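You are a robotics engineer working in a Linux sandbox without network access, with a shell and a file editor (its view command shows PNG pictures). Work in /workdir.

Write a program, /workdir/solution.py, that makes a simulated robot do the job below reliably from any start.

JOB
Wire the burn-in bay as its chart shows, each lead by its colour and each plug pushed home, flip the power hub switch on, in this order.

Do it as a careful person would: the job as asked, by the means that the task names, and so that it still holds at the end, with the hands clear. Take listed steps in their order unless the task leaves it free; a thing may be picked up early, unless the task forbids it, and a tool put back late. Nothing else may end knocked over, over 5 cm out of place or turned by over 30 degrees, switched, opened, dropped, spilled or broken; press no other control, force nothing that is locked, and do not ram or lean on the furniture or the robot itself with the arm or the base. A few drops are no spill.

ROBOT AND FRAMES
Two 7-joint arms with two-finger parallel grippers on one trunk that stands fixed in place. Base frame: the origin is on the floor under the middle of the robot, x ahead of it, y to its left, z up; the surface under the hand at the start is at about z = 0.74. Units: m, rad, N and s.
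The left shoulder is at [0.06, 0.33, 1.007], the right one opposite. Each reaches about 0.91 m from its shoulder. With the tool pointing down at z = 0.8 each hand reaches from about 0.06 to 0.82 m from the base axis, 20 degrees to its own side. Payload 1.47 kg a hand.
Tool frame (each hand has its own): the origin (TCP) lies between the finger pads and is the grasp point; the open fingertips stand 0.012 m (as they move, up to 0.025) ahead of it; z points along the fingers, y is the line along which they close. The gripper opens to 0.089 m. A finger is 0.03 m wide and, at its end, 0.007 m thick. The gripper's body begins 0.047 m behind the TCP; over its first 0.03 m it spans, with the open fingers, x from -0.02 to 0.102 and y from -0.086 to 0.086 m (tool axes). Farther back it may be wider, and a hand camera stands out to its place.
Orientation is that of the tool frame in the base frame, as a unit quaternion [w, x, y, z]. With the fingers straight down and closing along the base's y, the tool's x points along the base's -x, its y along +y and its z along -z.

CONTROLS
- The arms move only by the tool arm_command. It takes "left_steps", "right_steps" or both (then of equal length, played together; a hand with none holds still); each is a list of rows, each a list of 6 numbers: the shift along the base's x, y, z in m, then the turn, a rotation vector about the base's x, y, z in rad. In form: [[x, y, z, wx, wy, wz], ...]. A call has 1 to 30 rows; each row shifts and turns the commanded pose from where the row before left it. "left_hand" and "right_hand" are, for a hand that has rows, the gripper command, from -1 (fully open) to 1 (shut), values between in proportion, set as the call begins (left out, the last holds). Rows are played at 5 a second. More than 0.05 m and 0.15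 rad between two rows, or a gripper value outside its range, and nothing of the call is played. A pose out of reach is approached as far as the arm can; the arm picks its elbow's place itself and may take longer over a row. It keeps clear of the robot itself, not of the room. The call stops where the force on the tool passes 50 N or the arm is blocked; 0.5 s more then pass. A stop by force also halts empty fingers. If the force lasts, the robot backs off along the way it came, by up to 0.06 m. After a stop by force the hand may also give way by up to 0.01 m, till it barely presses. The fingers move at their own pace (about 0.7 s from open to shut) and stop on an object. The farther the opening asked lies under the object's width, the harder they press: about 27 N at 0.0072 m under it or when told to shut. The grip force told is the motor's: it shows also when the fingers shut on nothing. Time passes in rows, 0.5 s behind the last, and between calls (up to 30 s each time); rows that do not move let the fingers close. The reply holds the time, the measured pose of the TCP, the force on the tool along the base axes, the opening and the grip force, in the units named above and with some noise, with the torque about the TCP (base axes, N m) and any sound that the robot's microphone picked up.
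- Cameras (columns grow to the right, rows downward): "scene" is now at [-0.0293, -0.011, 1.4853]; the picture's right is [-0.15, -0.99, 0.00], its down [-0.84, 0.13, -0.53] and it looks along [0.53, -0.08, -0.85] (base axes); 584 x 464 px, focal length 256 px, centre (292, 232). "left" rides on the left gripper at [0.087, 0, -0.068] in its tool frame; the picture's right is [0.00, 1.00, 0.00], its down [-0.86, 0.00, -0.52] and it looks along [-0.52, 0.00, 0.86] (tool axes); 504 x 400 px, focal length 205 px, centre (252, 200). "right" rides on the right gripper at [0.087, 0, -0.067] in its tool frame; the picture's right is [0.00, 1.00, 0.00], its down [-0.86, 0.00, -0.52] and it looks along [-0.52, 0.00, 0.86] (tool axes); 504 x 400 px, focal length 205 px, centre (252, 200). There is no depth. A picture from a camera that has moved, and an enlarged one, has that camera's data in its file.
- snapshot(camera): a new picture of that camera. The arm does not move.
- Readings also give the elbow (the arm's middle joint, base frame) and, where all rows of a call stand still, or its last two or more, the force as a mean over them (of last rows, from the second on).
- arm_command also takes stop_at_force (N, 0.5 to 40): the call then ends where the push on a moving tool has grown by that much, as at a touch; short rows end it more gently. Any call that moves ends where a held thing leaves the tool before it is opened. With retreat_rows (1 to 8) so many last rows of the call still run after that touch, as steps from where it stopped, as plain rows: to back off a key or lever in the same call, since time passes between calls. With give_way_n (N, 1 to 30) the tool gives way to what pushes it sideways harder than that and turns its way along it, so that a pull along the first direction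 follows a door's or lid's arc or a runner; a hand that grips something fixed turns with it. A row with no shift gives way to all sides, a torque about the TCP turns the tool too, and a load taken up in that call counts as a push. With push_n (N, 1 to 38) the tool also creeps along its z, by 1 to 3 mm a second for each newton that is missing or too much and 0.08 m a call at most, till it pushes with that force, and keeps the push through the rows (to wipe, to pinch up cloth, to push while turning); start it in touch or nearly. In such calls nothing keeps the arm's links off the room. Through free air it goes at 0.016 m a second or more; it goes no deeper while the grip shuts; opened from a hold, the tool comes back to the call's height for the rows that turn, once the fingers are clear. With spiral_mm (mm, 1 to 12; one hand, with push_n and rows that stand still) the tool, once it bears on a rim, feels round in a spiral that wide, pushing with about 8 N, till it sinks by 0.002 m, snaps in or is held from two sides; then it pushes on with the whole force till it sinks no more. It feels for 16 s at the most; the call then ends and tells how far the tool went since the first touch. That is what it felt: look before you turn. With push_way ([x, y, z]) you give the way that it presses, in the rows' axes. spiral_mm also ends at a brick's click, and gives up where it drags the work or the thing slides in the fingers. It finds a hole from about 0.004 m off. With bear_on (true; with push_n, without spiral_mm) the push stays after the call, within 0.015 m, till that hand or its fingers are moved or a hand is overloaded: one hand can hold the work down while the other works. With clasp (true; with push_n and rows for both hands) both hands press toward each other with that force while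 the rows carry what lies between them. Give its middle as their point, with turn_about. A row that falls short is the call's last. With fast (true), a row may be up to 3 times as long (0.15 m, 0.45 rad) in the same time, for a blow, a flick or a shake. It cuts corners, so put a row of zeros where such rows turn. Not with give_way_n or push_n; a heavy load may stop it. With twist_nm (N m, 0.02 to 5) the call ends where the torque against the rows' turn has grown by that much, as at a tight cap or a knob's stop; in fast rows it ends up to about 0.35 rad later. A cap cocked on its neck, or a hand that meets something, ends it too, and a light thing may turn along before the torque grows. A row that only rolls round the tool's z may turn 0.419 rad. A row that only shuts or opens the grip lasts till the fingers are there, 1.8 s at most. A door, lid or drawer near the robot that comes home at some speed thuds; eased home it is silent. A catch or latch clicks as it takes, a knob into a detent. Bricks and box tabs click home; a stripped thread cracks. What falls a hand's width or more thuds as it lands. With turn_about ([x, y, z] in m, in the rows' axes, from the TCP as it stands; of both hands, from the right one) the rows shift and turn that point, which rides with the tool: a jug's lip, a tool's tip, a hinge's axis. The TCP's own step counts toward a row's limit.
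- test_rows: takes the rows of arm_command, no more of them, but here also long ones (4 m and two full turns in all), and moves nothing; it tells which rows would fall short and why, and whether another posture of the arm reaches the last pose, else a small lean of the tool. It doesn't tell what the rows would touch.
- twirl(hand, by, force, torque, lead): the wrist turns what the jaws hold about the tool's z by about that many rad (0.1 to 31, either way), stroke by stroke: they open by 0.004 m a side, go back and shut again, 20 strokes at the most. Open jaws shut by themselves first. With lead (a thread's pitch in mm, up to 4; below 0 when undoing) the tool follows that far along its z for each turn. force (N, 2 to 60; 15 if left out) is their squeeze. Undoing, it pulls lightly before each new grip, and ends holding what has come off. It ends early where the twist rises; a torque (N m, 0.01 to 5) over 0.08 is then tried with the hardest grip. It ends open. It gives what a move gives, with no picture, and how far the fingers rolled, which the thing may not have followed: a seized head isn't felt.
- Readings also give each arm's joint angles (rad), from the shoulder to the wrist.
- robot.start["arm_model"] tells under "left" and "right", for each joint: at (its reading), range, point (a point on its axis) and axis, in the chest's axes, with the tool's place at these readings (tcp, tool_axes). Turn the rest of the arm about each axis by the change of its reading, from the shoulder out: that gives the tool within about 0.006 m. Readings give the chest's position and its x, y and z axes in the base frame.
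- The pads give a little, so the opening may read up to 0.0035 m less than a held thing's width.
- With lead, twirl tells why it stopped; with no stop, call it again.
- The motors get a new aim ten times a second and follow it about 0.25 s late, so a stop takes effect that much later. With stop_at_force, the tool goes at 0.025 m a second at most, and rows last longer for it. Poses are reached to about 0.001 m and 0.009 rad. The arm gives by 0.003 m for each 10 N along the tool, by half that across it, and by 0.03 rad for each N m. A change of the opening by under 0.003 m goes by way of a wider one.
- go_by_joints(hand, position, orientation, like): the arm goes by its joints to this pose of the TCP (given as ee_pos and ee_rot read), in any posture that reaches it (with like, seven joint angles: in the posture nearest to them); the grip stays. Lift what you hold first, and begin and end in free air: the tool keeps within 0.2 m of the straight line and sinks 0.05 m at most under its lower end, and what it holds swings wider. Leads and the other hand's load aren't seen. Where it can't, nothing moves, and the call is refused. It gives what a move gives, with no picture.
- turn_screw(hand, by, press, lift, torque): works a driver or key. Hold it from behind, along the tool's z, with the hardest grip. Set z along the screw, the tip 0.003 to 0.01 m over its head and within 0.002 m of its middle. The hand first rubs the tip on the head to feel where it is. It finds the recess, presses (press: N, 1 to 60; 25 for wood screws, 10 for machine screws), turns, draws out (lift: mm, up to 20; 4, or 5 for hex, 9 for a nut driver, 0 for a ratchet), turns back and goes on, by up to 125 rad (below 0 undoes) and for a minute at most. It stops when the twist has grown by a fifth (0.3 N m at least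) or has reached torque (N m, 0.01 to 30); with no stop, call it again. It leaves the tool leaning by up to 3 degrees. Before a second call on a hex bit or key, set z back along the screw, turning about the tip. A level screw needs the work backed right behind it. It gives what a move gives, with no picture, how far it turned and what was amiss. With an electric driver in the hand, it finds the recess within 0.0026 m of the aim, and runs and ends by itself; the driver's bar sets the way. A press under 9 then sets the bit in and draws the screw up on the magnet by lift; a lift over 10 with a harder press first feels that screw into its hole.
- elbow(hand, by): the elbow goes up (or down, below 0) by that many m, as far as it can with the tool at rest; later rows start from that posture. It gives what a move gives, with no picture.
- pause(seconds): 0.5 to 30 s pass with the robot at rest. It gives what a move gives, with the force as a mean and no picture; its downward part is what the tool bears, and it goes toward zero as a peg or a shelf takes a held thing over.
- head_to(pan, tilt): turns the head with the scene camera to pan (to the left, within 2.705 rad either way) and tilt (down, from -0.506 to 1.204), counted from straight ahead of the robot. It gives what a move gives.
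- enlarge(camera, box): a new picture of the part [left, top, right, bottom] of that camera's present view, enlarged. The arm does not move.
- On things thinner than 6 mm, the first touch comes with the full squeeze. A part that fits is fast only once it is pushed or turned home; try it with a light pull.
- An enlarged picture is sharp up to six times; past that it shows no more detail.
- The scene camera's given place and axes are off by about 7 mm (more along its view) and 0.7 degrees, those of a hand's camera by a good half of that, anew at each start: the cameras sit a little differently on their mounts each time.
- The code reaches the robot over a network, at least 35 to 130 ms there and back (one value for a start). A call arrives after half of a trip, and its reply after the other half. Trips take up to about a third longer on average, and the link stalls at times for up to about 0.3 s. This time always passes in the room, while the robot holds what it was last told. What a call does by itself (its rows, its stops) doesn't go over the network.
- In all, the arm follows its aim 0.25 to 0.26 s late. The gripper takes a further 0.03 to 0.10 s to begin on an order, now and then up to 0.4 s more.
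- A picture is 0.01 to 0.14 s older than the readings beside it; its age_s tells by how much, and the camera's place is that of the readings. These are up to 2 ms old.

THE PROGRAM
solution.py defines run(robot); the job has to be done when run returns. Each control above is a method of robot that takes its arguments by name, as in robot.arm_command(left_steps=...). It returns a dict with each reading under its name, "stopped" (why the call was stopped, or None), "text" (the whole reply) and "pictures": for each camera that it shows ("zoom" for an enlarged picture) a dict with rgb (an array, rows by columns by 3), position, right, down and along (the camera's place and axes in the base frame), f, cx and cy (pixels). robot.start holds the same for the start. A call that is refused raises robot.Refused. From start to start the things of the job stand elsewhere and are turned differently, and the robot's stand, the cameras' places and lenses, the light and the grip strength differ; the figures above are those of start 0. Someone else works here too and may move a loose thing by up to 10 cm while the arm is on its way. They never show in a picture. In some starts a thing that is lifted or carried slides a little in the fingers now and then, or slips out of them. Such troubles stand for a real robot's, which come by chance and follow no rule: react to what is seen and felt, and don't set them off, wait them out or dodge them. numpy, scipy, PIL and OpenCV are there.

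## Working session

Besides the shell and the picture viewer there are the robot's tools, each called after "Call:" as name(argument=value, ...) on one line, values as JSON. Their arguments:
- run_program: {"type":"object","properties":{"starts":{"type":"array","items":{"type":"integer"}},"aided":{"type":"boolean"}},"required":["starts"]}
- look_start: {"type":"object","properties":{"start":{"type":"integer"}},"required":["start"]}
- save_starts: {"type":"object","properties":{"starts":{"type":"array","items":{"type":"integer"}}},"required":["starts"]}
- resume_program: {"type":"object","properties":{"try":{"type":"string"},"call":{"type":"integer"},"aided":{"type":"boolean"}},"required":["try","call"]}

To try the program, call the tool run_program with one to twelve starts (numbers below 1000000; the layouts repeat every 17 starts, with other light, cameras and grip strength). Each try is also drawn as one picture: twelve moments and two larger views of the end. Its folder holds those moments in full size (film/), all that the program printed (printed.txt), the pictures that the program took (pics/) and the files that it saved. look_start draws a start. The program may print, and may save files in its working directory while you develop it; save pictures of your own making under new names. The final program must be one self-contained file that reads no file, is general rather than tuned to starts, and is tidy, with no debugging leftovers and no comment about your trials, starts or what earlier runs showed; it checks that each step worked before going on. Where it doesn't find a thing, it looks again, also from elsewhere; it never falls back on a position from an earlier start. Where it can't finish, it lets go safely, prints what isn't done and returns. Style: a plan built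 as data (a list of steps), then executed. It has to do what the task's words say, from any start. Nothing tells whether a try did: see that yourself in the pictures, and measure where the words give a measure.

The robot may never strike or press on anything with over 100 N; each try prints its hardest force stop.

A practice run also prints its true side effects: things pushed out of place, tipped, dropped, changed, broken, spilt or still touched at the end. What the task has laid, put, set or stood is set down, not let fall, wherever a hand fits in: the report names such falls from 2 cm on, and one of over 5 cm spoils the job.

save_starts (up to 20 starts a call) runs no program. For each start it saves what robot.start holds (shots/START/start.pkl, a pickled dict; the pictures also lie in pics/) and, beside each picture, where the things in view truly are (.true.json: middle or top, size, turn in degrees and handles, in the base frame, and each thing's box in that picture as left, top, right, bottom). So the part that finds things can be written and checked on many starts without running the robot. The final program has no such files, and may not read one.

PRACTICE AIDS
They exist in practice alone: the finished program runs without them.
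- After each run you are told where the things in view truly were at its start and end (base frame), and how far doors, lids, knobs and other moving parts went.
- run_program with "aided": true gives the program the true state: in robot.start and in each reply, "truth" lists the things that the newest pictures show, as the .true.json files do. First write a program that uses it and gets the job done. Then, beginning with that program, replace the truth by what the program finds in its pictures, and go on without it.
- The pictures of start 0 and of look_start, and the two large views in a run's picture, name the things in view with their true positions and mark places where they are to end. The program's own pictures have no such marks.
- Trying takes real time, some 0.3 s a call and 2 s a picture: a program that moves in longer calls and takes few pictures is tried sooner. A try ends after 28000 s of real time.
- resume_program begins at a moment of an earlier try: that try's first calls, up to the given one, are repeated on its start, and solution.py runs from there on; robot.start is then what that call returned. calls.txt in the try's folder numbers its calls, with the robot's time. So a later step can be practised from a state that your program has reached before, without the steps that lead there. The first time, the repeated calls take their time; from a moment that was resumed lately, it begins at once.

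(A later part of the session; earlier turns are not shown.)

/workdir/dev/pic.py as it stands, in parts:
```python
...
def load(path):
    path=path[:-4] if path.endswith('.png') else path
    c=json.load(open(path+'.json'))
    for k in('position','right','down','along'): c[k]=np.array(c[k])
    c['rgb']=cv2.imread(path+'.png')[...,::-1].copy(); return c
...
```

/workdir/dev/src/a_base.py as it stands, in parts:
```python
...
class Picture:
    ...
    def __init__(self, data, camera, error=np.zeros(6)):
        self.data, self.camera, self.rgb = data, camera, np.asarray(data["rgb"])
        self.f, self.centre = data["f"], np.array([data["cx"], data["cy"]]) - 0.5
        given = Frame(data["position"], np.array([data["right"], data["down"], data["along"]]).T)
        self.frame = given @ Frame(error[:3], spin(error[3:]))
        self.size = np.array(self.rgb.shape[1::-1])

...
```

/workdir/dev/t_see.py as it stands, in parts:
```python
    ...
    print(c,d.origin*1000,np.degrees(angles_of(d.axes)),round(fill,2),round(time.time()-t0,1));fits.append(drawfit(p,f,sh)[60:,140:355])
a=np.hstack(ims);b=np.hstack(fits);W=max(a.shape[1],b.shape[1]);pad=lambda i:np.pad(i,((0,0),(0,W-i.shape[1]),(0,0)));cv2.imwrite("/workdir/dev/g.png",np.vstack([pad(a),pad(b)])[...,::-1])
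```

Call:
run_program(starts=[1,12], aided=true)

```text
start 1: the program ran to its end; ended at 1091 s after 562 calls; force stops 0; side effects: none; picture: runs/008_start1/film.png
truly, at the start (base frame, m): purple usb lead middle [0.462, 0.147, 0.742]; purple plug middle [0.461, 0.05, 0.744], turned -168.0 degrees; purple plug middle [0.5, 0.059, 0.744], turned -168.0 degrees; yellow network lead middle [0.372, -0.003, 0.743]; yellow plug middle [0.353, -0.119, 0.746], turned -179.0 degrees; yellow plug middle [0.393, -0.118, 0.746], turned -179.0 degrees; green network lead middle [0.44, -0.333, 0.743]; green plug middle [0.442, -0.186, 0.746], turned -6.0 degrees; green plug middle [0.48, -0.191, 0.746], turned -8.0 degrees; red power lead middle [0.351, 0.092, 0.744]; red plug middle [0.295, -0.035, 0.746], turned 165.0 degrees; red plug middle [0.336, -0.039, 0.747], turned 162.0 degrees; orange power lead middle [0.396, -0.331, 0.744]; orange plug middle [0.358, -0.216, 0.746], turned 10.0 degrees; orange plug middle [0.391, -0.222, 0.746], turned 15.0 degrees; power hub switch middle [0.647, -0.172, 0.813], slid to 0.0 (shut 0.0, open 0.016)
truly, at the end (base frame, m): purple usb lead middle [0.488, 0.182, 0.765]; purple plug middle [0.58, 0.151, 0.779], turned -90.0 degrees; purple plug middle [0.58, 0.212, 0.778], turned -90.0 degrees; yellow network lead middle [0.468, 0.067, 0.76]; yellow plug middle [0.582, 0.022, 0.778], turned -91.0 degrees; yellow plug middle [0.582, 0.114, 0.778], turned -90.0 degrees; green network lead middle [0.498, -0.156, 0.768]; green plug middle [0.582, -0.314, 0.778], turned -91.0 degrees; green plug middle [0.582, -0.05, 0.779], turned -90.0 degrees; red power lead middle [0.465, -0.013, 0.762];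 red plug middle [0.58, -0.142, 0.779], turned -90.0 degrees; red plug middle [0.58, 0.077, 0.779], turned -91.0 degrees; orange power lead middle [0.475, -0.269, 0.758]; orange plug middle [0.578, -0.219, 0.778], turned -88.0 degrees; orange plug middle [0.581, -0.351, 0.778], turned -91.0 degrees; power hub switch middle [0.647, -0.188, 0.813], slid to 0.016 (shut 0.0, open 0.016)
truly, parts that move: power hub switch slides from 0 (shut) to 16 (open) mm: 0 at the start, 0 to 16 on the way, 16 at the end
er USB [ 1.08   0.253 -0.045] 0.963
[501 1097s] check black computer NET [0.669 0.11  0.004] 0.97
[502 1098s] check network switch 1 [ 0.146  0.207 -0.05 ] 0.9746
[503 1099s] check network switch 3 [-12.769  -0.017  -0.15 ] 0.0
[504 1100s] check power hub A [ 0.509  0.045 -0.044] 0.9671
[505 1101s] check black computer 12 V [0.853 0.148 0.009] 0.9777
[506 1103s] check power hub C [-2.585 -0.246  0.039] 0.9735
[507 1104s] check white computer 12 V [0.219 0.041 0.034] 0.97
[508 1105s] check white computer NET [-0.072 -0.356 -0.061] 0.9703
[509 1107s] green 1 [ 0.365 -0.407  0.745] -50.0092 network switch 3 right 0
[512 1110s] tow 0.072 [ 0.296 -0.352  0.741] -0.6812 right (array([ 0.422, -0.306,  0.745]), np.float64(-2.200160896606099)) 63.2632 0.0
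[516 1116s] pinch 0.0036 [ 0.296 -0.352  0.766]
[518 1127s] towed 0.0036 None
[524 1140s] green 2 [ 0.432 -0.331  0.745] -25.0092 network switch 3 right 0
[527 1142s]   true green plug [ 0.43  -0.331  0.746] -27 90 in hand [  15.947    0.366 -112.906]
[527 1144s] seen [ 0.429 -0.331  0.745] -26.8364
[527 1144s] clutter 0.0 True
[536 1174s]   true green plug [ 0.504 -0.051  0.778] 0 90 in hand [ 19.039  -0.5   -19.061]
[536 1175s] hold [ 0.172 -0.66  -0.33 ] [0.278 0.744 0.   ] 0.992
[538 1185s] touch [-11.227   0.141  -0.712]
[539 1192s] STOPPED arm_command stopped in row 5 (right hand): it sank and bears again, or is held from two sides; the commanded pose is now the measured one
[539 1192s] pushed [0.773 0.741 0.488] ['heard: snap'] stopped in row 5 (right hand): it sank and bears again, or is held from two sides; the commanded pose is now the measured one
[544 1198s] check drive dock USB [ 0.942 -0.003 -0.031] 0.9683
[545 1199s] check black computer USB [ 1.061  0.264 -0.046] 0.9623
[546 1201s] check black computer NET [0.647 0.114 0.002] 0.9698
[547 1202s] check network switch 1 [ 0.14   0.214 -0.051] 0.9742
[548 1203s] check power hub A [ 0.492  0.033 -0.044] 0.9674
[549 1204s] check black computer 12 V [0.799 0.157 0.011] 0.9766
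[550 1205s] check power hub C [-2.586 -0.226  0.037] 0.9722
[551 1206s] check white computer 12 V [0.176 0.051 0.035] 0.9709
[552 1207s] check white computer NET [-0.163 -0.093 -0.068] 0.9694
[553 1208s] check network switch 3 [ 0.145  0.049 -0.107] 0.9742
[554 1209s] knob 2017.6694 -0.0013
[558 1215s] TEXT heard: click
[558 1215s] switch [-0.    -0.015 -0.   ] ['heard: snap', 'heard: click'] [1.7, 5.3, -0.2]
[562 1218s] knob 2004.906 0.0143
The bay is wired and the power hub is on.

start 12: the program ran to its end; ended at 1332 s after 709 calls; force stops 0; side effects: none; picture: runs/008_start12/film.png
truly, at the start (base frame, m): purple usb lead middle [0.532, 0.099, 0.742]; purple plug middle [0.468, 0.027, 0.745], turned 150.0 degrees; purple plug middle [0.503, 0.007, 0.744], turned 150.0 degrees; yellow network lead middle [0.426, 0.037, 0.743]; yellow plug middle [0.449, -0.063, 0.746], turned 177.0 degrees; yellow plug middle [0.489, -0.065, 0.746], turned 177.0 degrees; green network lead middle [0.557, -0.367, 0.742]; green plug middle [0.538, -0.231, 0.746], turned 19.0 degrees; green plug middle [0.576, -0.218, 0.746], turned 19.0 degrees; red power lead middle [0.275, 0.161, 0.742]; red plug middle [0.295, 0.027, 0.746], turned -163.0 degrees; red plug middle [0.333, 0.038, 0.746], turned -163.0 degrees; orange power lead middle [0.378, -0.167, 0.743]; orange plug middle [0.296, -0.085, 0.746], turned 35.0 degrees; orange plug middle [0.329, -0.062, 0.746], turned 35.0 degrees; power hub switch middle [0.647, -0.172, 0.813], slid to 0.0 (shut 0.0, open 0.016)
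truly, at the end (base frame, m): purple usb lead middle [0.503, 0.214, 0.761]; purple plug middle [0.58, 0.151, 0.778], turned -91.0 degrees; purple plug middle [0.58, 0.212, 0.779], turned -89.0 degrees; yellow network lead middle [0.477, 0.038, 0.761]; yellow plug middle [0.582, 0.022, 0.778], turned -90.0 degrees; yellow plug middle [0.582, 0.114, 0.779], turned -89.0 degrees; green network lead middle [0.456, -0.197, 0.756]; green plug middle [0.582, -0.05, 0.778], turned -89.0 degrees; green plug middle [0.582, -0.314, 0.777], turned -91.0 degrees; red power lead middle [0.463, -0.022, 0.76]; red plug middle [0.58, -0.141, 0.778], turned -92.0 degrees; red plug middle [0.581, 0.077, 0.778], turned -90.0 degrees; orange power lead middle [0.441, -0.226, 0.753]; orange plug middle [0.58, -0.219, 0.778], turned -88.0 degrees; orange plug middle [0.457, -0.278, 0.747], turned -36.0 degrees; power hub switch middle [0.647, -0.172, 0.813], slid to 0.0 (shut 0.0, open 0.016)
truly, parts that move: power hub switch slides from 0 (shut) to 16 (open) mm: 0 at the start, 0 to 0 on the way, 0 at the end
0
[643 1254s]   true orange plug [ 0.464 -0.267  0.747] 56 86 in hand [  16.92     1.885 -113.163]
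[643 1255s] seen [ 0.463 -0.267  0.746] 57.0509
[643 1255s] clutter 40.4109 True
[643 1255s] clutter 26.2196 True
orange lead: the cable offers no hold
[646 1260s] orange 4 [ 0.466 -0.267  0.746] 54.9152 white computer 12 V right 1
[649 1263s]   true orange plug [ 0.464 -0.267  0.747] 56 86 in hand [  17.919    2.161 -112.   ]
[649 1264s] seen [ 0.463 -0.268  0.746] 57.081
[649 1264s] clutter 40.6824 True
[652 1271s] stop 5 stopped in row 4 (right hand): the force on the tool changed by as much as was asked; the 
orange lead: the fingers came down on something
[656 1277s] orange 4 [ 0.467 -0.266  0.746] 54.9152 white computer 12 V right 2
orange lead: the cable offers no hold
[657 1281s] orange 4 [ 0.414 -0.169  0.746] 154.9152 white computer 12 V right 0
orange lead: the plug is not where it was
[663 1290s] orange 4 [ 0.375 -0.194  0.746] 114.9152 white computer 12 V right 0
orange lead: the plug is not where it was
[669 1300s] orange 4 [ 0.467 -0.266  0.746] 54.9152 white computer 12 V right 3
[672 1304s]   true orange plug [ 0.464 -0.268  0.747] 54 87 in hand [  14.696    2.595 -113.53 ]
[672 1305s] seen [ 0.465 -0.268  0.747] 53.2579
[672 1305s] clutter 63.4144 True
[675 1311s] stop 5 stopped in row 4 (right hand): the force on the tool changed by as much as was asked; the 
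orange lead: the fingers came down on something
[679 1317s] orange 5 [ 0.435 -0.316  0.746] -115.0848 white computer 12 V right 0
orange lead: what lies there is not plainly a plug
[685 1327s] orange 5 [ 0.414 -0.169  0.746] 154.9152 white computer 12 V right 1
orange lead: the plug is not where it was
[691 1337s] orange 5 [ 0.376 -0.196  0.746] 114.9152 white computer 12 V right 1
orange lead: the plug is not where it was
[697 1347s] orange 5 [ 0.467 -0.264  0.746] 59.9152 white computer 12 V right 4
[700 1351s]   true orange plug [ 0.465 -0.267  0.747] 54 87 in hand [  15.497    1.811 -112.264]
[700 1352s] seen [ 0.465 -0.267  0.747] 53.562
[700 1352s] clutter 64.7279 True
[700 1352s] clutter 46.4815 True
orange lead: the cable offers no hold
[703 1357s] orange 4 [ 0.435 -0.316  0.746] -115.0848 white computer 12 V right 1
orange lead: what lies there is not plainly a plug
[709 1368s] orange 4 [ 0.435 -0.316  0.746] -115.0848 white computer 12 V right 2
orange lead: the cable offers no hold
Stopped: not wired: orange. Not done: check that every plug is home; switch the power hub on.
```

```bash
cd /workdir && cat > dev/log.sh <<'E'
grep -v "STOPPED arm_command stopped in row . (.* hand): it sank" $1/printed.txt | sed -e 's/stopped in row \([0-9]*\) ([a-z]* hand): /r\1 /; s/; the commanded pose is now the measured one//; s/it sank and bears again, or is held from two sides/sank/; s/the force on the tool changed by as much as was asked.*/force/; s/  */ /g; s/np.float64//; s/array//' | cut -c1-170
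E
sh dev/log.sh runs/008_start1 | head -170
```

```text
[5 7s] sight scene True 13 [ 578.908 -174.726 776.519] [-0. -1.239 -1.731 6.096 3.99 -2.851]
[14 18s] sight right True 6 [ 588.908 -175.039 778.976] [-1.629 -3.811 -1.76 4.902 1.238 0.878]
[17 23s] sight right True 4 [ 592.915 -180.787 780.656] [-3.716 1.795 0.778 2.93 -2.619 6.107]
[20 30s] sight right True 4 [ 593.142 -181.549 779.684] [-3.879 1.228 1.75 0.991 -4.261 11.914]
[23 35s] sight right True 6 [ 594.646 -180.625 777.229] [-3.571 0.726 4.158 4.128 -1.164 1.397]
[29 48s] sight left True 5 [ 594.646 -180.625 777.23 ] [-1.968 0.857 1.389 1.45 -0.85 1.945]
[32 54s] sight left True 5 [ 594.864 -180.534 776.428] [-1.98 0.077 2.142 0.096 0.405 4.412]
[35 60s] sight left False [ 594.864 -180.534 776.428] [-1.98 0.077 2.142 0.096 0.405 4.412]
[38 65s] sight left True 6 [ 594.931 -180.451 776.227] [-1.758 0.15 2.245 0.927 -0.773 3.417]
[41 72s] sight left True 5 [ 594.944 -180.453 776.071] [-1.651 0.151 2.36 1.194 -1.295 3.244]
[44 78s] sight left True 5 [ 594.878 -180.474 776.249] [-1.414 0.048 2.266 0.377 -2.364 3.051]
[47 83s] sight left True 4 [ 594.684 -180.461 776.778] [-1.432 0.42 1.731 0.873 -2.048 3.849]
[50 89s] sight left True 5 [ 594.682 -180.44 776.774] [-1.428 0.408 1.741 0.892 -2.123 3.749]
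[53 95s] purple 2 [0.504 0.044 0.743] -75.0092 drive dock USB left 0
[56 98s] true purple plug [0.503 0.045 0.744] -78 90 in hand [ 17.159 -1.03 -114.726]
[56 100s] seen [0.503 0.044 0.744] -78.4769
[56 100s] clutter 6.1622 True
[65 122s] true purple plug [0.503 0.212 0.778] -1 90 in hand [ 18.913 0.281 -20.976]
[65 123s] hold [-0.143 0.135 -0.227] [-0.301 0.838 0. ] 0.9909
[67 132s] touch [-8.196 -0.374 0.011]
[68 137s] pushed [1.404 0.126 1.611] ['heard: snap'] r5 sank
[73 145s] purple 1 [0.461 0.073 0.743] -70.0092 black computer USB left 0
[76 149s] true purple plug [0.459 0.074 0.744] -74 90 in hand [ 17.658 -1.038 -114.8 ]
[76 150s] seen [0.459 0.074 0.744] -74.0648
[76 150s] clutter 0.0 True
[85 164s] true purple plug [0.503 0.151 0.778] -1 90 in hand [ 18.612 0.17 -21.374]
[85 165s] hold [0.7 0.208 0.435] [-0.524 0.821 -0. ] 0.9904
[87 174s] touch [-4.964 0.563 0.406]
[88 180s] pushed [ 1.836 -0.337 1.606] ['heard: snap'] r5 sank
[93 186s] yellow 2 [ 0.393 -0.13 0.745] -90.0092 black computer NET left 0
[96 190s] true yellow plug [ 0.393 -0.13 0.746] -89 90 in hand [ 18.798 0.193 -113.8 ]
[96 192s] seen [ 0.393 -0.131 0.746] -89.2873
[96 192s] clutter 48.9396 True
[96 192s] clutter 48.9396 True
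[100 199s] tow 0.04 [ 0.393 -0.072 0.741] 1.5456 right (([ 0.44 , -0.052, 0.745]), (-2.200160896606099)) 71.6287 0.0
[103 203s] stop 5 r5 force
[104 206s] pinch 0.0033 [ 0.393 -0.072 0.765]
[106 212s] towed 0.0033 None
[112 222s] yellow 2 [ 0.438 -0.109 0.745] -90.0092 black computer NET left 0
[115 225s] true yellow plug [ 0.438 -0.11 0.746] -89 90 in hand [ 20.298 0.4 -112.602]
[115 226s] seen [ 0.439 -0.11 0.745] -89.4239
[115 226s] clutter 0.0 True
[124 252s] true yellow plug [0.503 0.113 0.777] 0 90 in hand [ 18.001 -0.223 -20.501]
[124 253s] hold [1.179 0.107 0.08 ] [-0.44 3.766 0. ] 0.9752
[126 263s] touch [-3.496 0.144 -0.333]
[127 274s] pushed [ 2.404 -0.656 0.567] ['heard: snap'] r5 sank
[132 279s] yellow 2 [ 0.358 -0.117 0.745] -100.0092 network switch 1 left 0
[135 282s] true yellow plug [ 0.356 -0.117 0.746] -102 90 in hand [ 19.43 -2.023 -111.957]
[135 283s] seen [ 0.353 -0.117 0.747] -109.0082
[135 283s] clutter 158.3005 True
[135 283s] clutter 157.2383 True
[139 289s] tow 0.04 [ 0.368 -0.06 0.741] 1.4711 right (([ 0.42 , -0.049, 0.745]), (-2.400160896606099)) 70.3983 0.0
[142 292s] stop 5 r5 force
[143 294s] pinch 0.0031 [ 0.367 -0.06 0.765]
[145 299s] towed 0.0031 None
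[151 309s] yellow 2 [ 0.434 -0.104 0.745] -90.0092 network switch 1 left 1
[154 311s] true yellow plug [ 0.436 -0.104 0.746] -87 90 in hand [ 17.717 2.245 -113.028]
[154 312s] seen [ 0.436 -0.105 0.745] -86.671
[154 312s] clutter 0.0 True
[163 330s] true yellow plug [0.503 0.021 0.777] 0 90 in hand [ 18.64 -0.084 -19.663]
[163 331s] hold [1.088 0.31 0.377] [-0.339 4.208 0. ] 0.9753
[165 341s] touch [-3.902 0.471 -0.297]
[166 348s] pushed [ 2.598 -0.029 0.503] ['heard: snap'] r5 sank
[171 354s] green 2 [ 0.482 -0.182 0.745] 79.9908 white computer NET right 0
[174 358s] true green plug [ 0.482 -0.179 0.746] 82 90 in hand [ 21.057 0.762 -113.2 ]
[174 359s] seen [ 0.481 -0.179 0.745] 82.2991
[174 359s] clutter 0.0 True
[183 378s] true green plug [ 0.503 -0.315 0.78 ] 0 90 in hand [ 18.86 0.298 -19.738]
[183 378s] hold [-0.414 -0.726 -0.805] [ 0.088 1.015 -0. ] 0.9908
[185 388s] touch [-5.398 -0.368 -1.255]
[186 394s] pushed [ 0.102 -0.768 -0.555] ['heard: snap'] r5 sank
[191 399s] green 1 [ 0.444 -0.184 0.745] 79.9908 network switch 3 right 0
[194 403s] true green plug [ 0.445 -0.182 0.746] 79 90 in hand [ 21.333 -0.07 -113.506]
[194 403s] seen [ 0.445 -0.182 0.745] 79.2561
[194 403s] clutter 0.0 True
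[203 427s] true green plug [ 0.503 -0.05 0.774] 0 105 in hand [ 18.65 0.2 -25.137]
[203 428s] hold [-0.487 -0.416 -1.88 ] [ 0.583 -12.605 -0. ] 0.9853
[205 437s] touch [-8.944 0.15 -0.5 ]
[206 445s] pushed [3.156 0.15 4.4 ] ['heard: snap'] r5 sank
[211 450s] red 2 [ 0.295 -0.053 0.745] -90.0092 power hub A right 0
[214 454s] true red plug [ 0.295 -0.053 0.746] -91 90 in hand [ 18.058 -0.356 -113.474]
[214 456s] seen [ 0.294 -0.054 0.746] -91.1472
[214 456s] clutter 0.0048 True
[223 479s] true red plug [ 0.5 -0.143 0.778] 0 90 in hand [ 16.898 0.401 -20. ]
[223 480s] hold [-1.127 -0.894 -4.12 ] [-0.133 9.258 0. ] 0.9751
[225 489s] touch [-10.193 -0.879 0.795]
[226 496s] pushed [ 0.107 -0.379 -3.505] ['heard: snap'] r5 sank
[231 502s] red 2 [ 0.367 -0.079 0.745] -100.0092 black computer 12 V left 0
[234 505s] true red plug [ 0.368 -0.08 0.746] -99 90 in hand [ 19.218 0.318 -112.929]
[234 505s] true orange plug [ 0.383 -0.057 0.746] 81 90 in hand [ -5.759 11.54 -112.877]
[234 506s] seen [ 0.367 -0.08 0.746] -99.503
[234 506s] clutter 260.6489 True
[234 506s] clutter 219.2504 True
[238 512s] tow 0.04 [ 0.374 -0.022 0.741] 1.6378 right (([0.429, 0.015, 0.745]), (-2.200160896606099)) 66.3515 0.0
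[241 515s] stop 5 r5 force
[242 517s] pinch 0.0032 [ 0.373 -0.022 0.765]
[244 525s] towed 0.0032 None
[245 528s] stop 4 r5 force
[250 538s] red 2 [ 0.489 -0.031 0.745] -50.0092 black computer 12 V left 0
[253 541s] true red plug [ 0.487 -0.031 0.747] -51 85 in hand [ 17.186 -0.912 -112.1 ]
[253 542s] seen [ 0.487 -0.03 0.746] -49.5588
[253 542s] clutter 0.0 True
[262 559s] true red plug [0.503 0.077 0.777] -1 88 in hand [ 17.857 -0.263 -20.237]
[262 559s] hold [-0.093 0. -1.662] [-0.289 6.964 0. ] 0.9694
[264 568s] touch [-9.744 0.388 -0.803]
[265 573s] pushed [ 0.156 0.088 -0.403] ['heard: snap'] r5 sank
[270 579s] orange 3 [ 0.411 -0.054 0.745] 94.9908 white computer 12 V right 0
[273 582s] true orange plug [ 0.408 -0.055 0.746] 97 88 in hand [ 17.779 3.375 -112.751]
[273 583s] seen [ 0.409 -0.056 0.745] 96.154
[273 583s] clutter 216.7936 True
[273 583s] clutter 150.7888 True
[277 588s] tow 0.076 [ 0.42 -0.148 0.741] 1.6829 right (([ 0.498, -0.256, 0.745]), (1.9998391033939003)) 67.3006 0.0
[281 595s] pinch 0.0032 [ 0.42 -0.148 0.765]
[283 608s] towed 0.0032 None
[289 618s] orange 3 [ 0.392 -0.062 0.745] 84.9908 power hub C right 0
[292 621s] true orange plug [ 0.396 -0.058 0.746] 79 90 in hand [ 22.817 -2.968 -112.827]
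[292 622s] seen [ 0.396 -0.059 0.745] 78.3381
[292 622s] clutter 79.2842 True
[292 622s] clutter 61.0051 True
[296 627s] tow 0.04 [ 0.383 -0.119 0.741] 1.275 right (([ 0.491, -0.214, 0.745]), (2.1998391033939004)) 69.7142 0.0
[300 632s] pinch 0.0033 [ 0.383 -0.119 0.765]
[302 645s] towed 0.0033 None
[308 655s] orange 7 [ 0.474 -0.158 0.745] 99.9908 power hub C right 0
[311 659s] true orange plug [ 0.472 -0.156 0.746] 104 90 in hand [ 19.404 2.53 -113.488]
[311 659s] seen [ 0.472 -0.157 0.745] 104.4283
[311 659s] clutter 0.0 True
[320 676s] true orange plug [ 0.504 -0.218 0.778] 0 90 in hand [ 18.959 -0.141 -20.438]
[320 677s] hold [-0.542 -0.726 -3.364] [ 0.231 9.054 -0. ] 0.9246
[322 685s] touch [-8.387 -0.249 -3.949]
[323 692s] pushed [ 0.513 -0.449 -2.949] ['heard: snap'] r5 sank
[328 698s] orange 5 [ 0.508 -0.301 0.745] -125.0092 white computer 12 V right 0
[335 709s] true orange plug [ 0.557 -0.229 0.746] 55 90 in hand [ 21.14 -0.166 -112.963]
[335 710s] seen [ 0.558 -0.228 0.746] 55.1139
[335 710s] clutter 67.9368 False
[335 710s] clutter 49.6627 False
[339 716s] true orange plug [ 0.557 -0.229 0.746] 55 90 in hand [ -28.389 -0.535 -112.327]
[339 716s] tow 0.04 [ 0.541 -0.253 0.741] -2.1818 right (([ 0.499, -0.388, 0.745]), (1.3998391033939006)) 95.7031 0.0
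[343 722s] pinch 0.0121 [ 0.541 -0.254 0.765]
[345 734s] stop 5.0 r15 force
[345 734s] towed 0.0121 r15 force
[349 747s] TEXT heard: pop
[351 752s] orange 4 [ 0.514 -0.411 0.745] -45.0092 white computer 12 V right 0
[354 756s] tow 0.096 [ 0.425 -0.341 0.741] -0.593 right (([ 0.509, -0.216, 0.745]), (-1.6001608966060994)) 68.4207 0.0
[358 765s] pinch 0.0035 [ 0.425 -0.341 0.765]
[360 781s] towed 0.0035 None
[366 796s] orange 4 [ 0.562 -0.305 0.745] -45.0092 white computer 12 V right 0
[369 800s] tow 0.048 [ 0.515 -0.259 0.741] -0.7856 right (([ 0.504, -0.369, 0.745]), (0.9998391033939007)) 67.2761 0.0005
[372 805s] stop 5 r5 force
[373 807s] pinch 0.0032 [ 0.516 -0.259 0.765]
[375 820s] towed 0.0032 None
[381 843s] orange 4 [ 0.551 -0.402 0.745] -30.0092 white computer 12 V right 0
[384 847s] tow 0.08 [ 0.469 -0.35 0.741] -0.8988 right (([ 0.42 , -0.273, 0.745]), (-0.8001608966060993)) 64.4787 0.001
[388 854s] pinch 0.0037 [ 0.47 -0.349 0.765]
[390 863s] towed 0.0037 None
[396 874s] orange 4 [ 0.464 -0.321 0.745] 134.9908 white computer 12 V right 0
[399 878s] true orange plug [ 0.484 -0.34 0.746] -46 90 in hand [ -10.212 -0.563 -112.977]
[403 883s] true orange plug [ 0.484 -0.34 0.746] -46 90 in hand [ 17.817 0.825 -113.188]
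[403 884s] seen [ 0.483 -0.341 0.745] -45.6699
[403 884s] clutter 0.0 True
[412 900s] true orange plug [ 0.502 -0.351 0.778] 0 92 in hand [ 17.937 0.568 -19.865]
[412 900s] hold [-0.683 -0.719 -3.576] [-0.273 7.904 0. ] 0.9288
[414 907s] TEXT the right forearm leant on something, up to 13 N
[414 907s] touch [-10.108 1.272 0.351]
[415 917s] TEXT the right forearm leant on something, up to 32 N
[415 917s] pushed [-0.108 -0.128 -4.149] ['heard: snap'] r5 sank
[416 919s] TEXT the right forearm leant on something, up to 10 N
[417 920s] TEXT the right forearm leant on something, up to 6 N
[420 922s] check drive dock USB [ 1.005 -0.087 -0.033] 0.9686
[421 924s] check black computer USB [ 1.069 0.268 -0.046] 0.9623
[422 925s] check black computer NET [0.682 0.115 0.003] 0.9699
```

```bash
cd /workdir && cat > dev/surv.py <<'E'
# montage of the bench surveys of a run: surv.py run [first last]
import sys,glob,json,cv2,numpy as np
r=sys.argv[1];lo,hi=(int(sys.argv[2]),int(sys.argv[3])) if len(sys.argv)>2 else (0,9999)
fs=[]
for f in sorted(glob.glob(r+'/pics/*zoom.json')):
    c=json.load(open(f));n=int(f.split('/')[-1][:-10])
    if c['position'][2]>1.4 and c['f']<700 and lo<=n<=hi and c['along'][2]<0 and n>20: fs.append(f[:-5]+'.png')
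ims=[]
for f in fs[:16]:
    im=cv2.imread(f)[20:380,10:560].copy();cv2.putText(im,f.split('/')[-1][:-9],(4,16),0,0.6,(0,255,255),2);ims.append(im)
k=4 if len(ims)>9 else 3
while len(ims)%k: ims.append(ims[0]*0)
cv2.imwrite('/workdir/dev/g.png',np.vstack([np.hstack(ims[i:i+k]) for i in range(0,len(ims),k)]));print(len(fs))
E
python dev/surv.py runs/008_start1 240 500; sh dev/log.sh runs/008_start12 | grep -v "sight\|true\|seen\|touch\|check" | sed -n 1,110p | cut -c1-120
```

```text
13
[53 96s] purple 2 [ 0.496 -0.005 0.744] -120.0848 drive dock USB left 0
[56 101s] clutter 0.0 True
[65 126s] hold [-0.648 -0.362 -0.223] [-0.546 -0.166 0. ] 0.9927
[68 141s] pushed [ 1.24 -0.286 1.78 ] ['heard: snap'] r5 sank
[73 148s] purple 3 [0.48 0.127 0.744] -95.0848 black computer USB left 0
[76 153s] clutter 0.0 True
[85 169s] hold [-0.084 -0.575 -0.091] [-0.552 0.429 0. ] 0.9912
[88 181s] pushed [ 1.079 -0.599 0.714] ['heard: snap'] r5 sank
[93 187s] yellow 6 [ 0.449 -0.074 0.746] -90.0848 network switch 1 left 0
[96 192s] clutter 277.9437 True
[96 192s] clutter 237.0636 True
[100 198s] tow 0.104 [0.407 0.032 0.742] -0.7139 left (([0.509, 0.07 , 0.746]), (-2.0014798473467437)) 76.5992 0.002
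[104 206s] pinch 0.0033 [0.408 0.034 0.766]
[106 215s] towed 0.0033 None
[112 223s] yellow 8 [ 0.483 -0.075 0.746] -135.0848 black computer NET left 0
[115 228s] clutter 116.5027 True
[115 228s] clutter 115.956 True
[119 234s] tow 0.044 [ 0.517 -0.026 0.742] 1.534 right (([0.512, 0.016, 0.746]), (-1.8014798473467435)) 68.5818 -0.0005
[123 240s] pinch 0.0034 [ 0.517 -0.026 0.765]
[125 245s] towed 0.0034 None
[131 253s] yellow 7 [ 0.479 -0.037 0.746] -135.0848 black computer NET left 0
[134 258s] clutter 0.0 True
[143 277s] hold [ 2.38 -0.563 0.45 ] [-0.552 5.851 -0. ] 0.9785
[146 290s] pushed [ 4.387 -0.129 1.027] ['heard: snap'] r5 sank
[151 295s] yellow 6 [ 0.5 -0.009 0.746] -80.0848 network switch 1 left 0
[154 299s] clutter 0.0 True
[163 314s] hold [ 2.128 -0.594 -0.26 ] [-0.472 6.701 0. ] 0.9766
[166 331s] pushed [ 4.332 -1.143 -0.072] ['heard: snap'] r5 sank
[171 337s] green 2 [ 0.535 -0.222 0.746] 109.9152 network switch 3 right 0
[174 342s] clutter 0.0 True
[183 370s] hold [-3.531 -0.304 -3.545] [-0.029 -0.344 0. ] 0.9512
[186 385s] pushed [-2.463 0.856 -2.563] ['heard: snap'] r5 sank
[191 390s] green 1 [ 0.579 -0.198 0.746] 44.9152 white computer NET right 0
[194 394s] tow 0.076 [ 0.501 -0.246 0.742] 0.2006 right (([ 0.488, -0.291, 0.746]), (0.798520152653256)) 63.8291 -0.0005
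[198 400s] pinch 0.0033 [ 0.502 -0.246 0.766]
[200 406s] towed 0.0033 None
[206 417s] green 1 [ 0.575 -0.254 0.746] 14.9152 white computer NET right 0
[209 420s] tow 0.04 [ 0.518 -0.267 0.742] 0.1103 right (([ 0.505, -0.315, 0.746]), (0.798520152653256)) 64.9619 0.0005
[213 426s] pinch 0.003 [ 0.519 -0.267 0.766]
[215 433s] towed 0.003 None
[221 443s] green 1 [ 0.558 -0.292 0.746] 4.9152 white computer NET right 0
[224 448s] clutter 0.0 True
[233 466s] hold [-3.058 -0.335 -2.71 ] [-0.126 1.679 0. ] 0.9839
[236 480s] pushed [-1.697 0.204 -2.002] ['heard: snap'] r5 sank
[241 486s] red 3 [0.299 0.014 0.746] -70.0848 power hub A right 0
[244 491s] clutter 0.0018 True
[253 518s] hold [-1.848 -0.344 -2.211] [0.062 4.212 0. ] 0.9835
[256 532s] pushed [-0.642 0.631 -1.75 ] ['heard: snap'] r5 sank
[261 538s] red 2 [ 0.465 -0.013 0.746] -0.0848 black computer 12 V left 0
[264 542s] clutter 89.4839 True
[264 542s] clutter 89.4835 True
[268 548s] tow 0.056 [ 0.391 -0.016 0.742] 0.0652 right (([0.493, 0.168, 0.746]), (-1.8014798473467435)) 64.9673 0.0
[272 555s] pinch 0.0031 [ 0.391 -0.015 0.766]
[274 575s] towed 0.0031 None
[280 589s] red 2 [0.535 0.096 0.746] -30.0848 black computer 12 V left 0
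[283 593s] clutter 35.9956 False
[283 593s] clutter 21.3431 False
[287 597s] tow 0.04 [0.486 0.127 0.742] -0.6002 left (([0.48 , 0.171, 0.746]), (-1.0014798473467437)) 68.5369 0.0025
[291 604s] pinch 0.0035 [0.487 0.128 0.766]
[293 610s] towed 0.0035 None
[299 621s] red 2 [0.533 0.111 0.746] -25.0848 black computer 12 V left 1
[302 625s] clutter 3.369 True
[311 641s] hold [ 5.252 -0.351 -1.045] [-0.451 7.176 0. ] 0.9713
[314 660s] pushed [-0.596 -1.075 -1.544] ['heard: snap'] r5 sank
[319 665s] orange 3 [ 0.325 -0.07 0.746] 109.9152 power hub C right 0
[322 669s] clutter 176.572 True
[322 669s] clutter 102.2271 True
[326 673s] tow 0.04 [ 0.343 -0.125 0.742] 1.8267 right (([ 0.455, -0.198, 0.746]), (2.3985201526532562)) 70.1434 0.0
[330 679s] pinch 0.0035 [ 0.343 -0.125 0.767]
[332 693s] towed 0.0035 None
[333 696s] stop 4 r5 force
[338 705s] orange 4 [ 0.382 -0.171 0.746] 139.9152 power hub C right 0
[341 709s] clutter 57.0537 True
[341 709s] clutter 57.0537 True
[345 715s] tow 0.108 [ 0.487 -0.224 0.742] 0.2588 right (([ 0.48 , -0.061, 0.746]), (-2.2014798473467434)) 69.257 -0.001
[349 723s] pinch 0.0031 [ 0.488 -0.225 0.766]
[351 743s] towed 0.0031 None
[357 761s] orange 6 [ 0.415 -0.169 0.746] -120.0848 power hub C right 0
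[360 767s] clutter 0.0 True
[369 790s] hold [-0.513 -0.412 -1.879] [-0.614 9.098 0. ] 0.9549
[372 804s] pushed [ 1.138 0.743 -1.656] ['heard: snap'] r5 sank
[377 809s] orange 4 [ 0.298 -0.115 0.746] -160.0848 white computer 12 V right 0
[380 815s] clutter 0.0 True
[389 851s] hold [ 1.008 -0.077 -0.61 ] [ 1.001 15.943 0. ] 0.9147
orange lead: the plug has slid in the fingers
[395 863s] orange 5 [ 0.441 -0.325 0.746] -120.0848 white computer 12 V right 0
orange lead: what lies there is not plainly a plug
[401 873s] orange 5 [ 0.441 -0.325 0.746] -120.0848 white computer 12 V right 1
orange lead: what lies there is not plainly a plug
[407 883s] orange 5 [ 0.441 -0.325 0.746] -120.0848 white computer 12 V right 2
orange lead: the cable offers no hold
[408 885s] orange 5 [ 0.417 -0.272 0.746] 129.9152 white computer 12 V right 0
orange lead: what lies there is not plainly a plug
[414 895s] orange 6 [ 0.471 -0.27 0.746] 59.9152 white computer 12 V right 0
[417 899s] clutter 100.1307 True
[417 899s] clutter 73.719 True
orange lead: the cable offers no hold
[420 903s] orange 5 [ 0.441 -0.325 0.746] -120.0848 white computer 12 V right 3
orange lead: what lies there is not plainly a plug
[426 915s] orange 5 [ 0.386 -0.184 0.746] 104.9152 white computer 12 V right 1
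orange lead: the plug is not where it was
[432 924s] orange 5 [ 0.417 -0.272 0.746] 129.9152 white computer 12 V right 1
[439 935s] clutter 105.9961 True
[442 942s] stop 5 r4 force
orange lead: the fingers came down on something
[455 955s] orange 7 [ 0.441 -0.324 0.746] -115.0848 white computer 12 V right 0
orange lead: what lies there is not plainly a plug
[461 964s] orange 7 [ 0.441 -0.324 0.746] -115.0848 white computer 12 V right 1
orange lead: what lies there is not plainly a plug
[467 974s] orange 7 [ 0.385 -0.185 0.746] 104.9152 white computer 12 V right 0
```

View /workdir/dev/g.png

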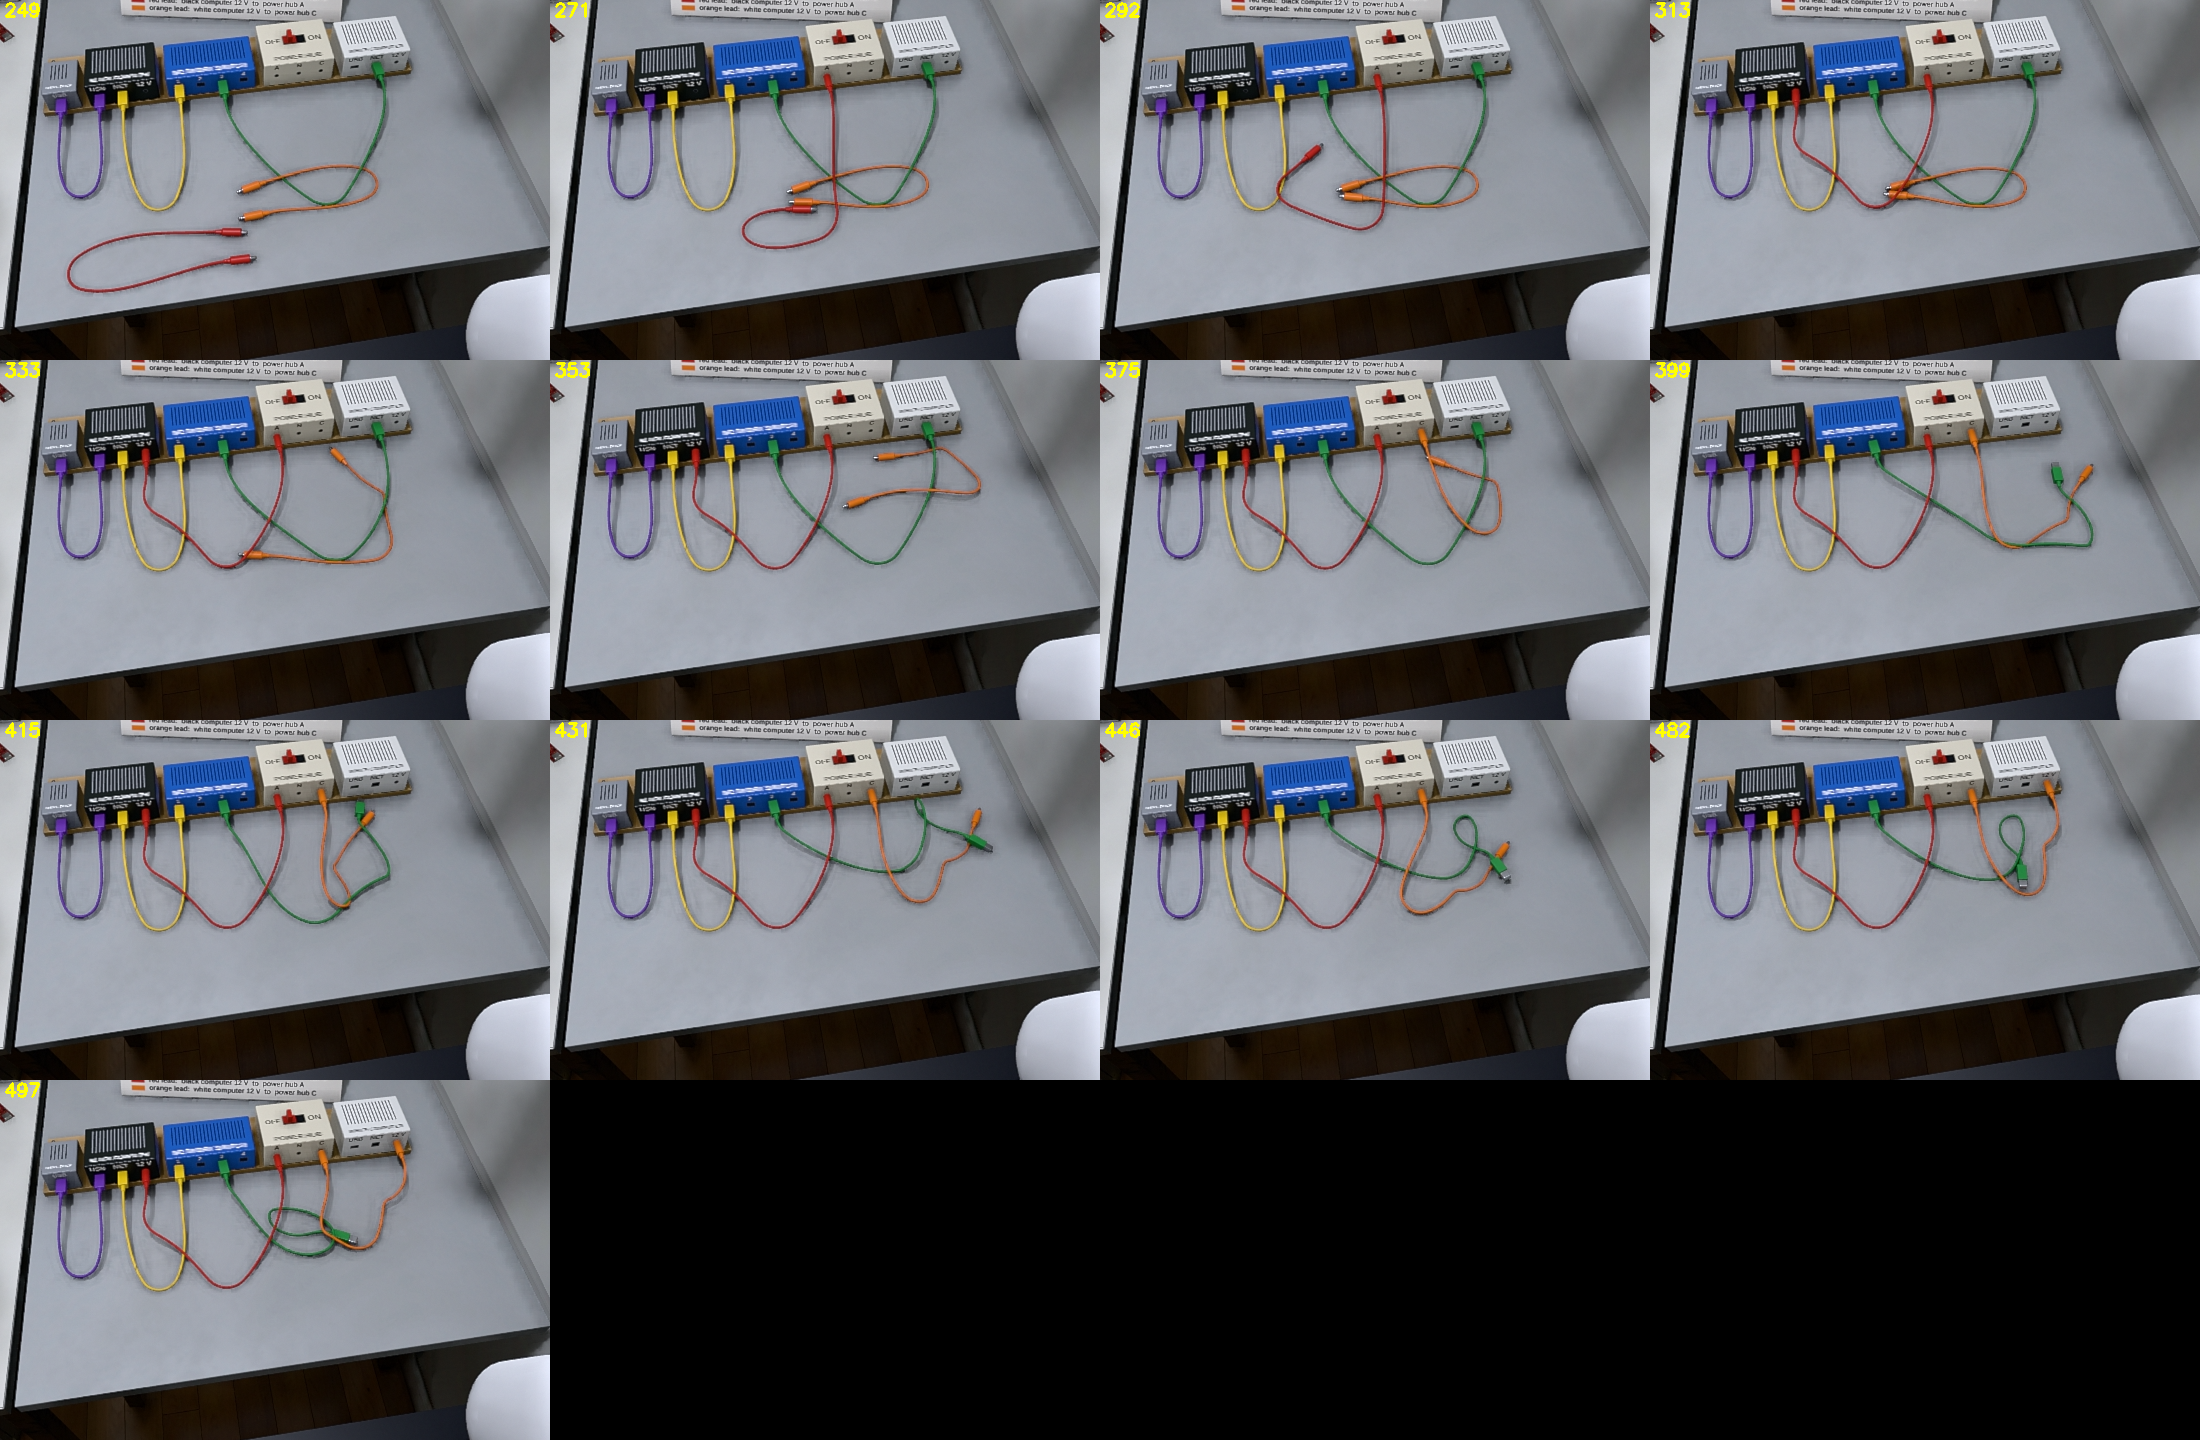

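```bash
cd /workdir && head -c 600 runs/008_start1/calls.txt; sed -n 70,76p runs/008_start1/calls.txt | cut -c1-200; ls runs/008_start1 runs/008_start1/pics | sed -n 1,50p | tr '\n' ' '; grep sight runs/008_start12/printed.txt | cut -c1-140;  grep -n "true orange\|true red" runs/008_start12/printed.txt | grep -v "\-11[0-9]\." | cut -c1-150
```

```text
1 3.5 s go_by_joints
2 7.6 s go_by_joints
3 8.7 s head_to
4 8.7 s snapshot
5 8.8 s enlarge
6 10.7 s head_to
7 10.7 s snapshot
8 10.8 s enlarge
9 12.7 s head_to
10 12.7 s snapshot
11 14.1 s arm_command
12 17.3 s go_by_joints
13 18.7 s arm_command
14 18.7 s enlarge
15 24.0 s go_by_joints
16 25.3 s arm_command
17 25.4 s enlarge
18 31.0 s go_by_joints
19 32.4 s arm_command
20 32.4 s enlarge
21 35.8 s go_by_joints
22 37.1 s arm_command
23 37.2 s enlarge
24 40.0 s arm_command
25 43.9 s go_by_joints
26 45.2 s arm_command
27 49.3 s go_by_joints
28 50.7 s arm_command
29 50.7 s enlarge
30 56.1 s go_by_j70 140.0 s arm_command
71 141.1 s arm_command
72 143.5 s go_by_joints
73 143.5 s enlarge
74 146.6 s go_by_joints
75 149.1 s arm_command
76 149.2 s enlarge
runs/008_start1: calls.txt film film.png pics printed.txt solution.py  runs/008_start1/pics: 000_left.json 000_left.png 000_right.json 000_right.png 000_scene.json 000_scene.png 005_scene.json 005_scene.png 006_zoom.json 006_zoom.png 008_scene.json 008_scene.png 009_zoom.json 009_zoom.png 011_scene.json 011_scene.png 016_zoom.json 016_zoom.png 020_zoom.json 020_zoom.png 024_zoom.json 024_zoom.png 028_zoom.json 028_zoom.png 036_zoom.json 036_zoom.png 040_zoom.json 040_zoom.png 044_zoom.json 044_zoom.png 048_zoom.json 048_zoom.png 052_zoom.json 052_zoom.png 056_zoom.json 056_zoom.png 060_zoom.json 060_zoom.png 064_zoom.json 064_zoom.png 068_zoom.json [5 7s] sight scene True 14 [ 590.694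 -183.27   779.313] [-0.     1.097  1.535 -5.702 -4.843  3.441]
[14 19s] sight right True 6 [ 595.658 -182.233  777.357] [-1.203  1.78  -6.741 -1.158  1.11  -1.497]
[17 24s] sight right True 4 [ 594.684 -180.761  777.135] [-0.436  0.06  -7.465 -2.554  1.416 -0.912]
[20 30s] sight right True 4 [ 594.885 -180.159  777.04 ] [ 0.283  1.164 -7.432  2.969  0.679 -7.441]
[23 35s] sight right True 6 [ 594.457 -180.588  777.498] [-0.249 -0.023 -8.095 -3.018  0.824 -1.997]
[29 48s] sight left True 6 [ 594.458 -180.588  777.496] [-2.889  2.372  0.329  2.619  0.904  2.107]
[32 54s] sight left True 5 [ 594.375 -180.706  777.674] [-2.338  1.73   0.819 -1.639 -0.072  5.358]
[35 59s] sight left False  [ 594.375 -180.706  777.674] [-2.338  1.73   0.819 -1.639 -0.072  5.358]
[38 65s] sight left True 6 [ 594.326 -180.743  777.771] [-2.099  2.473  0.509  0.694 -1.002  4.93 ]
[41 72s] sight left True 5 [ 594.318 -180.733  777.911] [-2.291  2.21   0.429 -0.576 -0.073  5.038]
[44 77s] sight left True 5 [ 594.285 -180.74   777.971] [-2.253  2.185  0.379 -0.849 -0.234  5.263]
[47 84s] sight left True 4 [ 594.415 -180.701  777.639] [-1.941  2.362  0.619  0.531 -1.568  4.353]
[50 90s] sight left True 5 [ 594.414 -180.689  777.64 ] [-1.941  2.377  0.615  0.635 -1.585  4.327]
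96:[253 517s]   true red plug [ 0.504 -0.144  0.778] 0 90 in hand [ 18.177  -0.264 -20.709]
120:[311 640s]   true red plug [0.51  0.077 0.779] 0 90 in hand [ 24.241  -0.203 -19.952]
146:[369 789s]   true orange plug [ 0.504 -0.219  0.778] 0 90 in hand [ 18.5    0.28 -21.3 ]
155:[389 850s]   true orange plug [ 0.502 -0.351  0.777] 0 90 in hand [ 18.601   0.281 -20.501]
```

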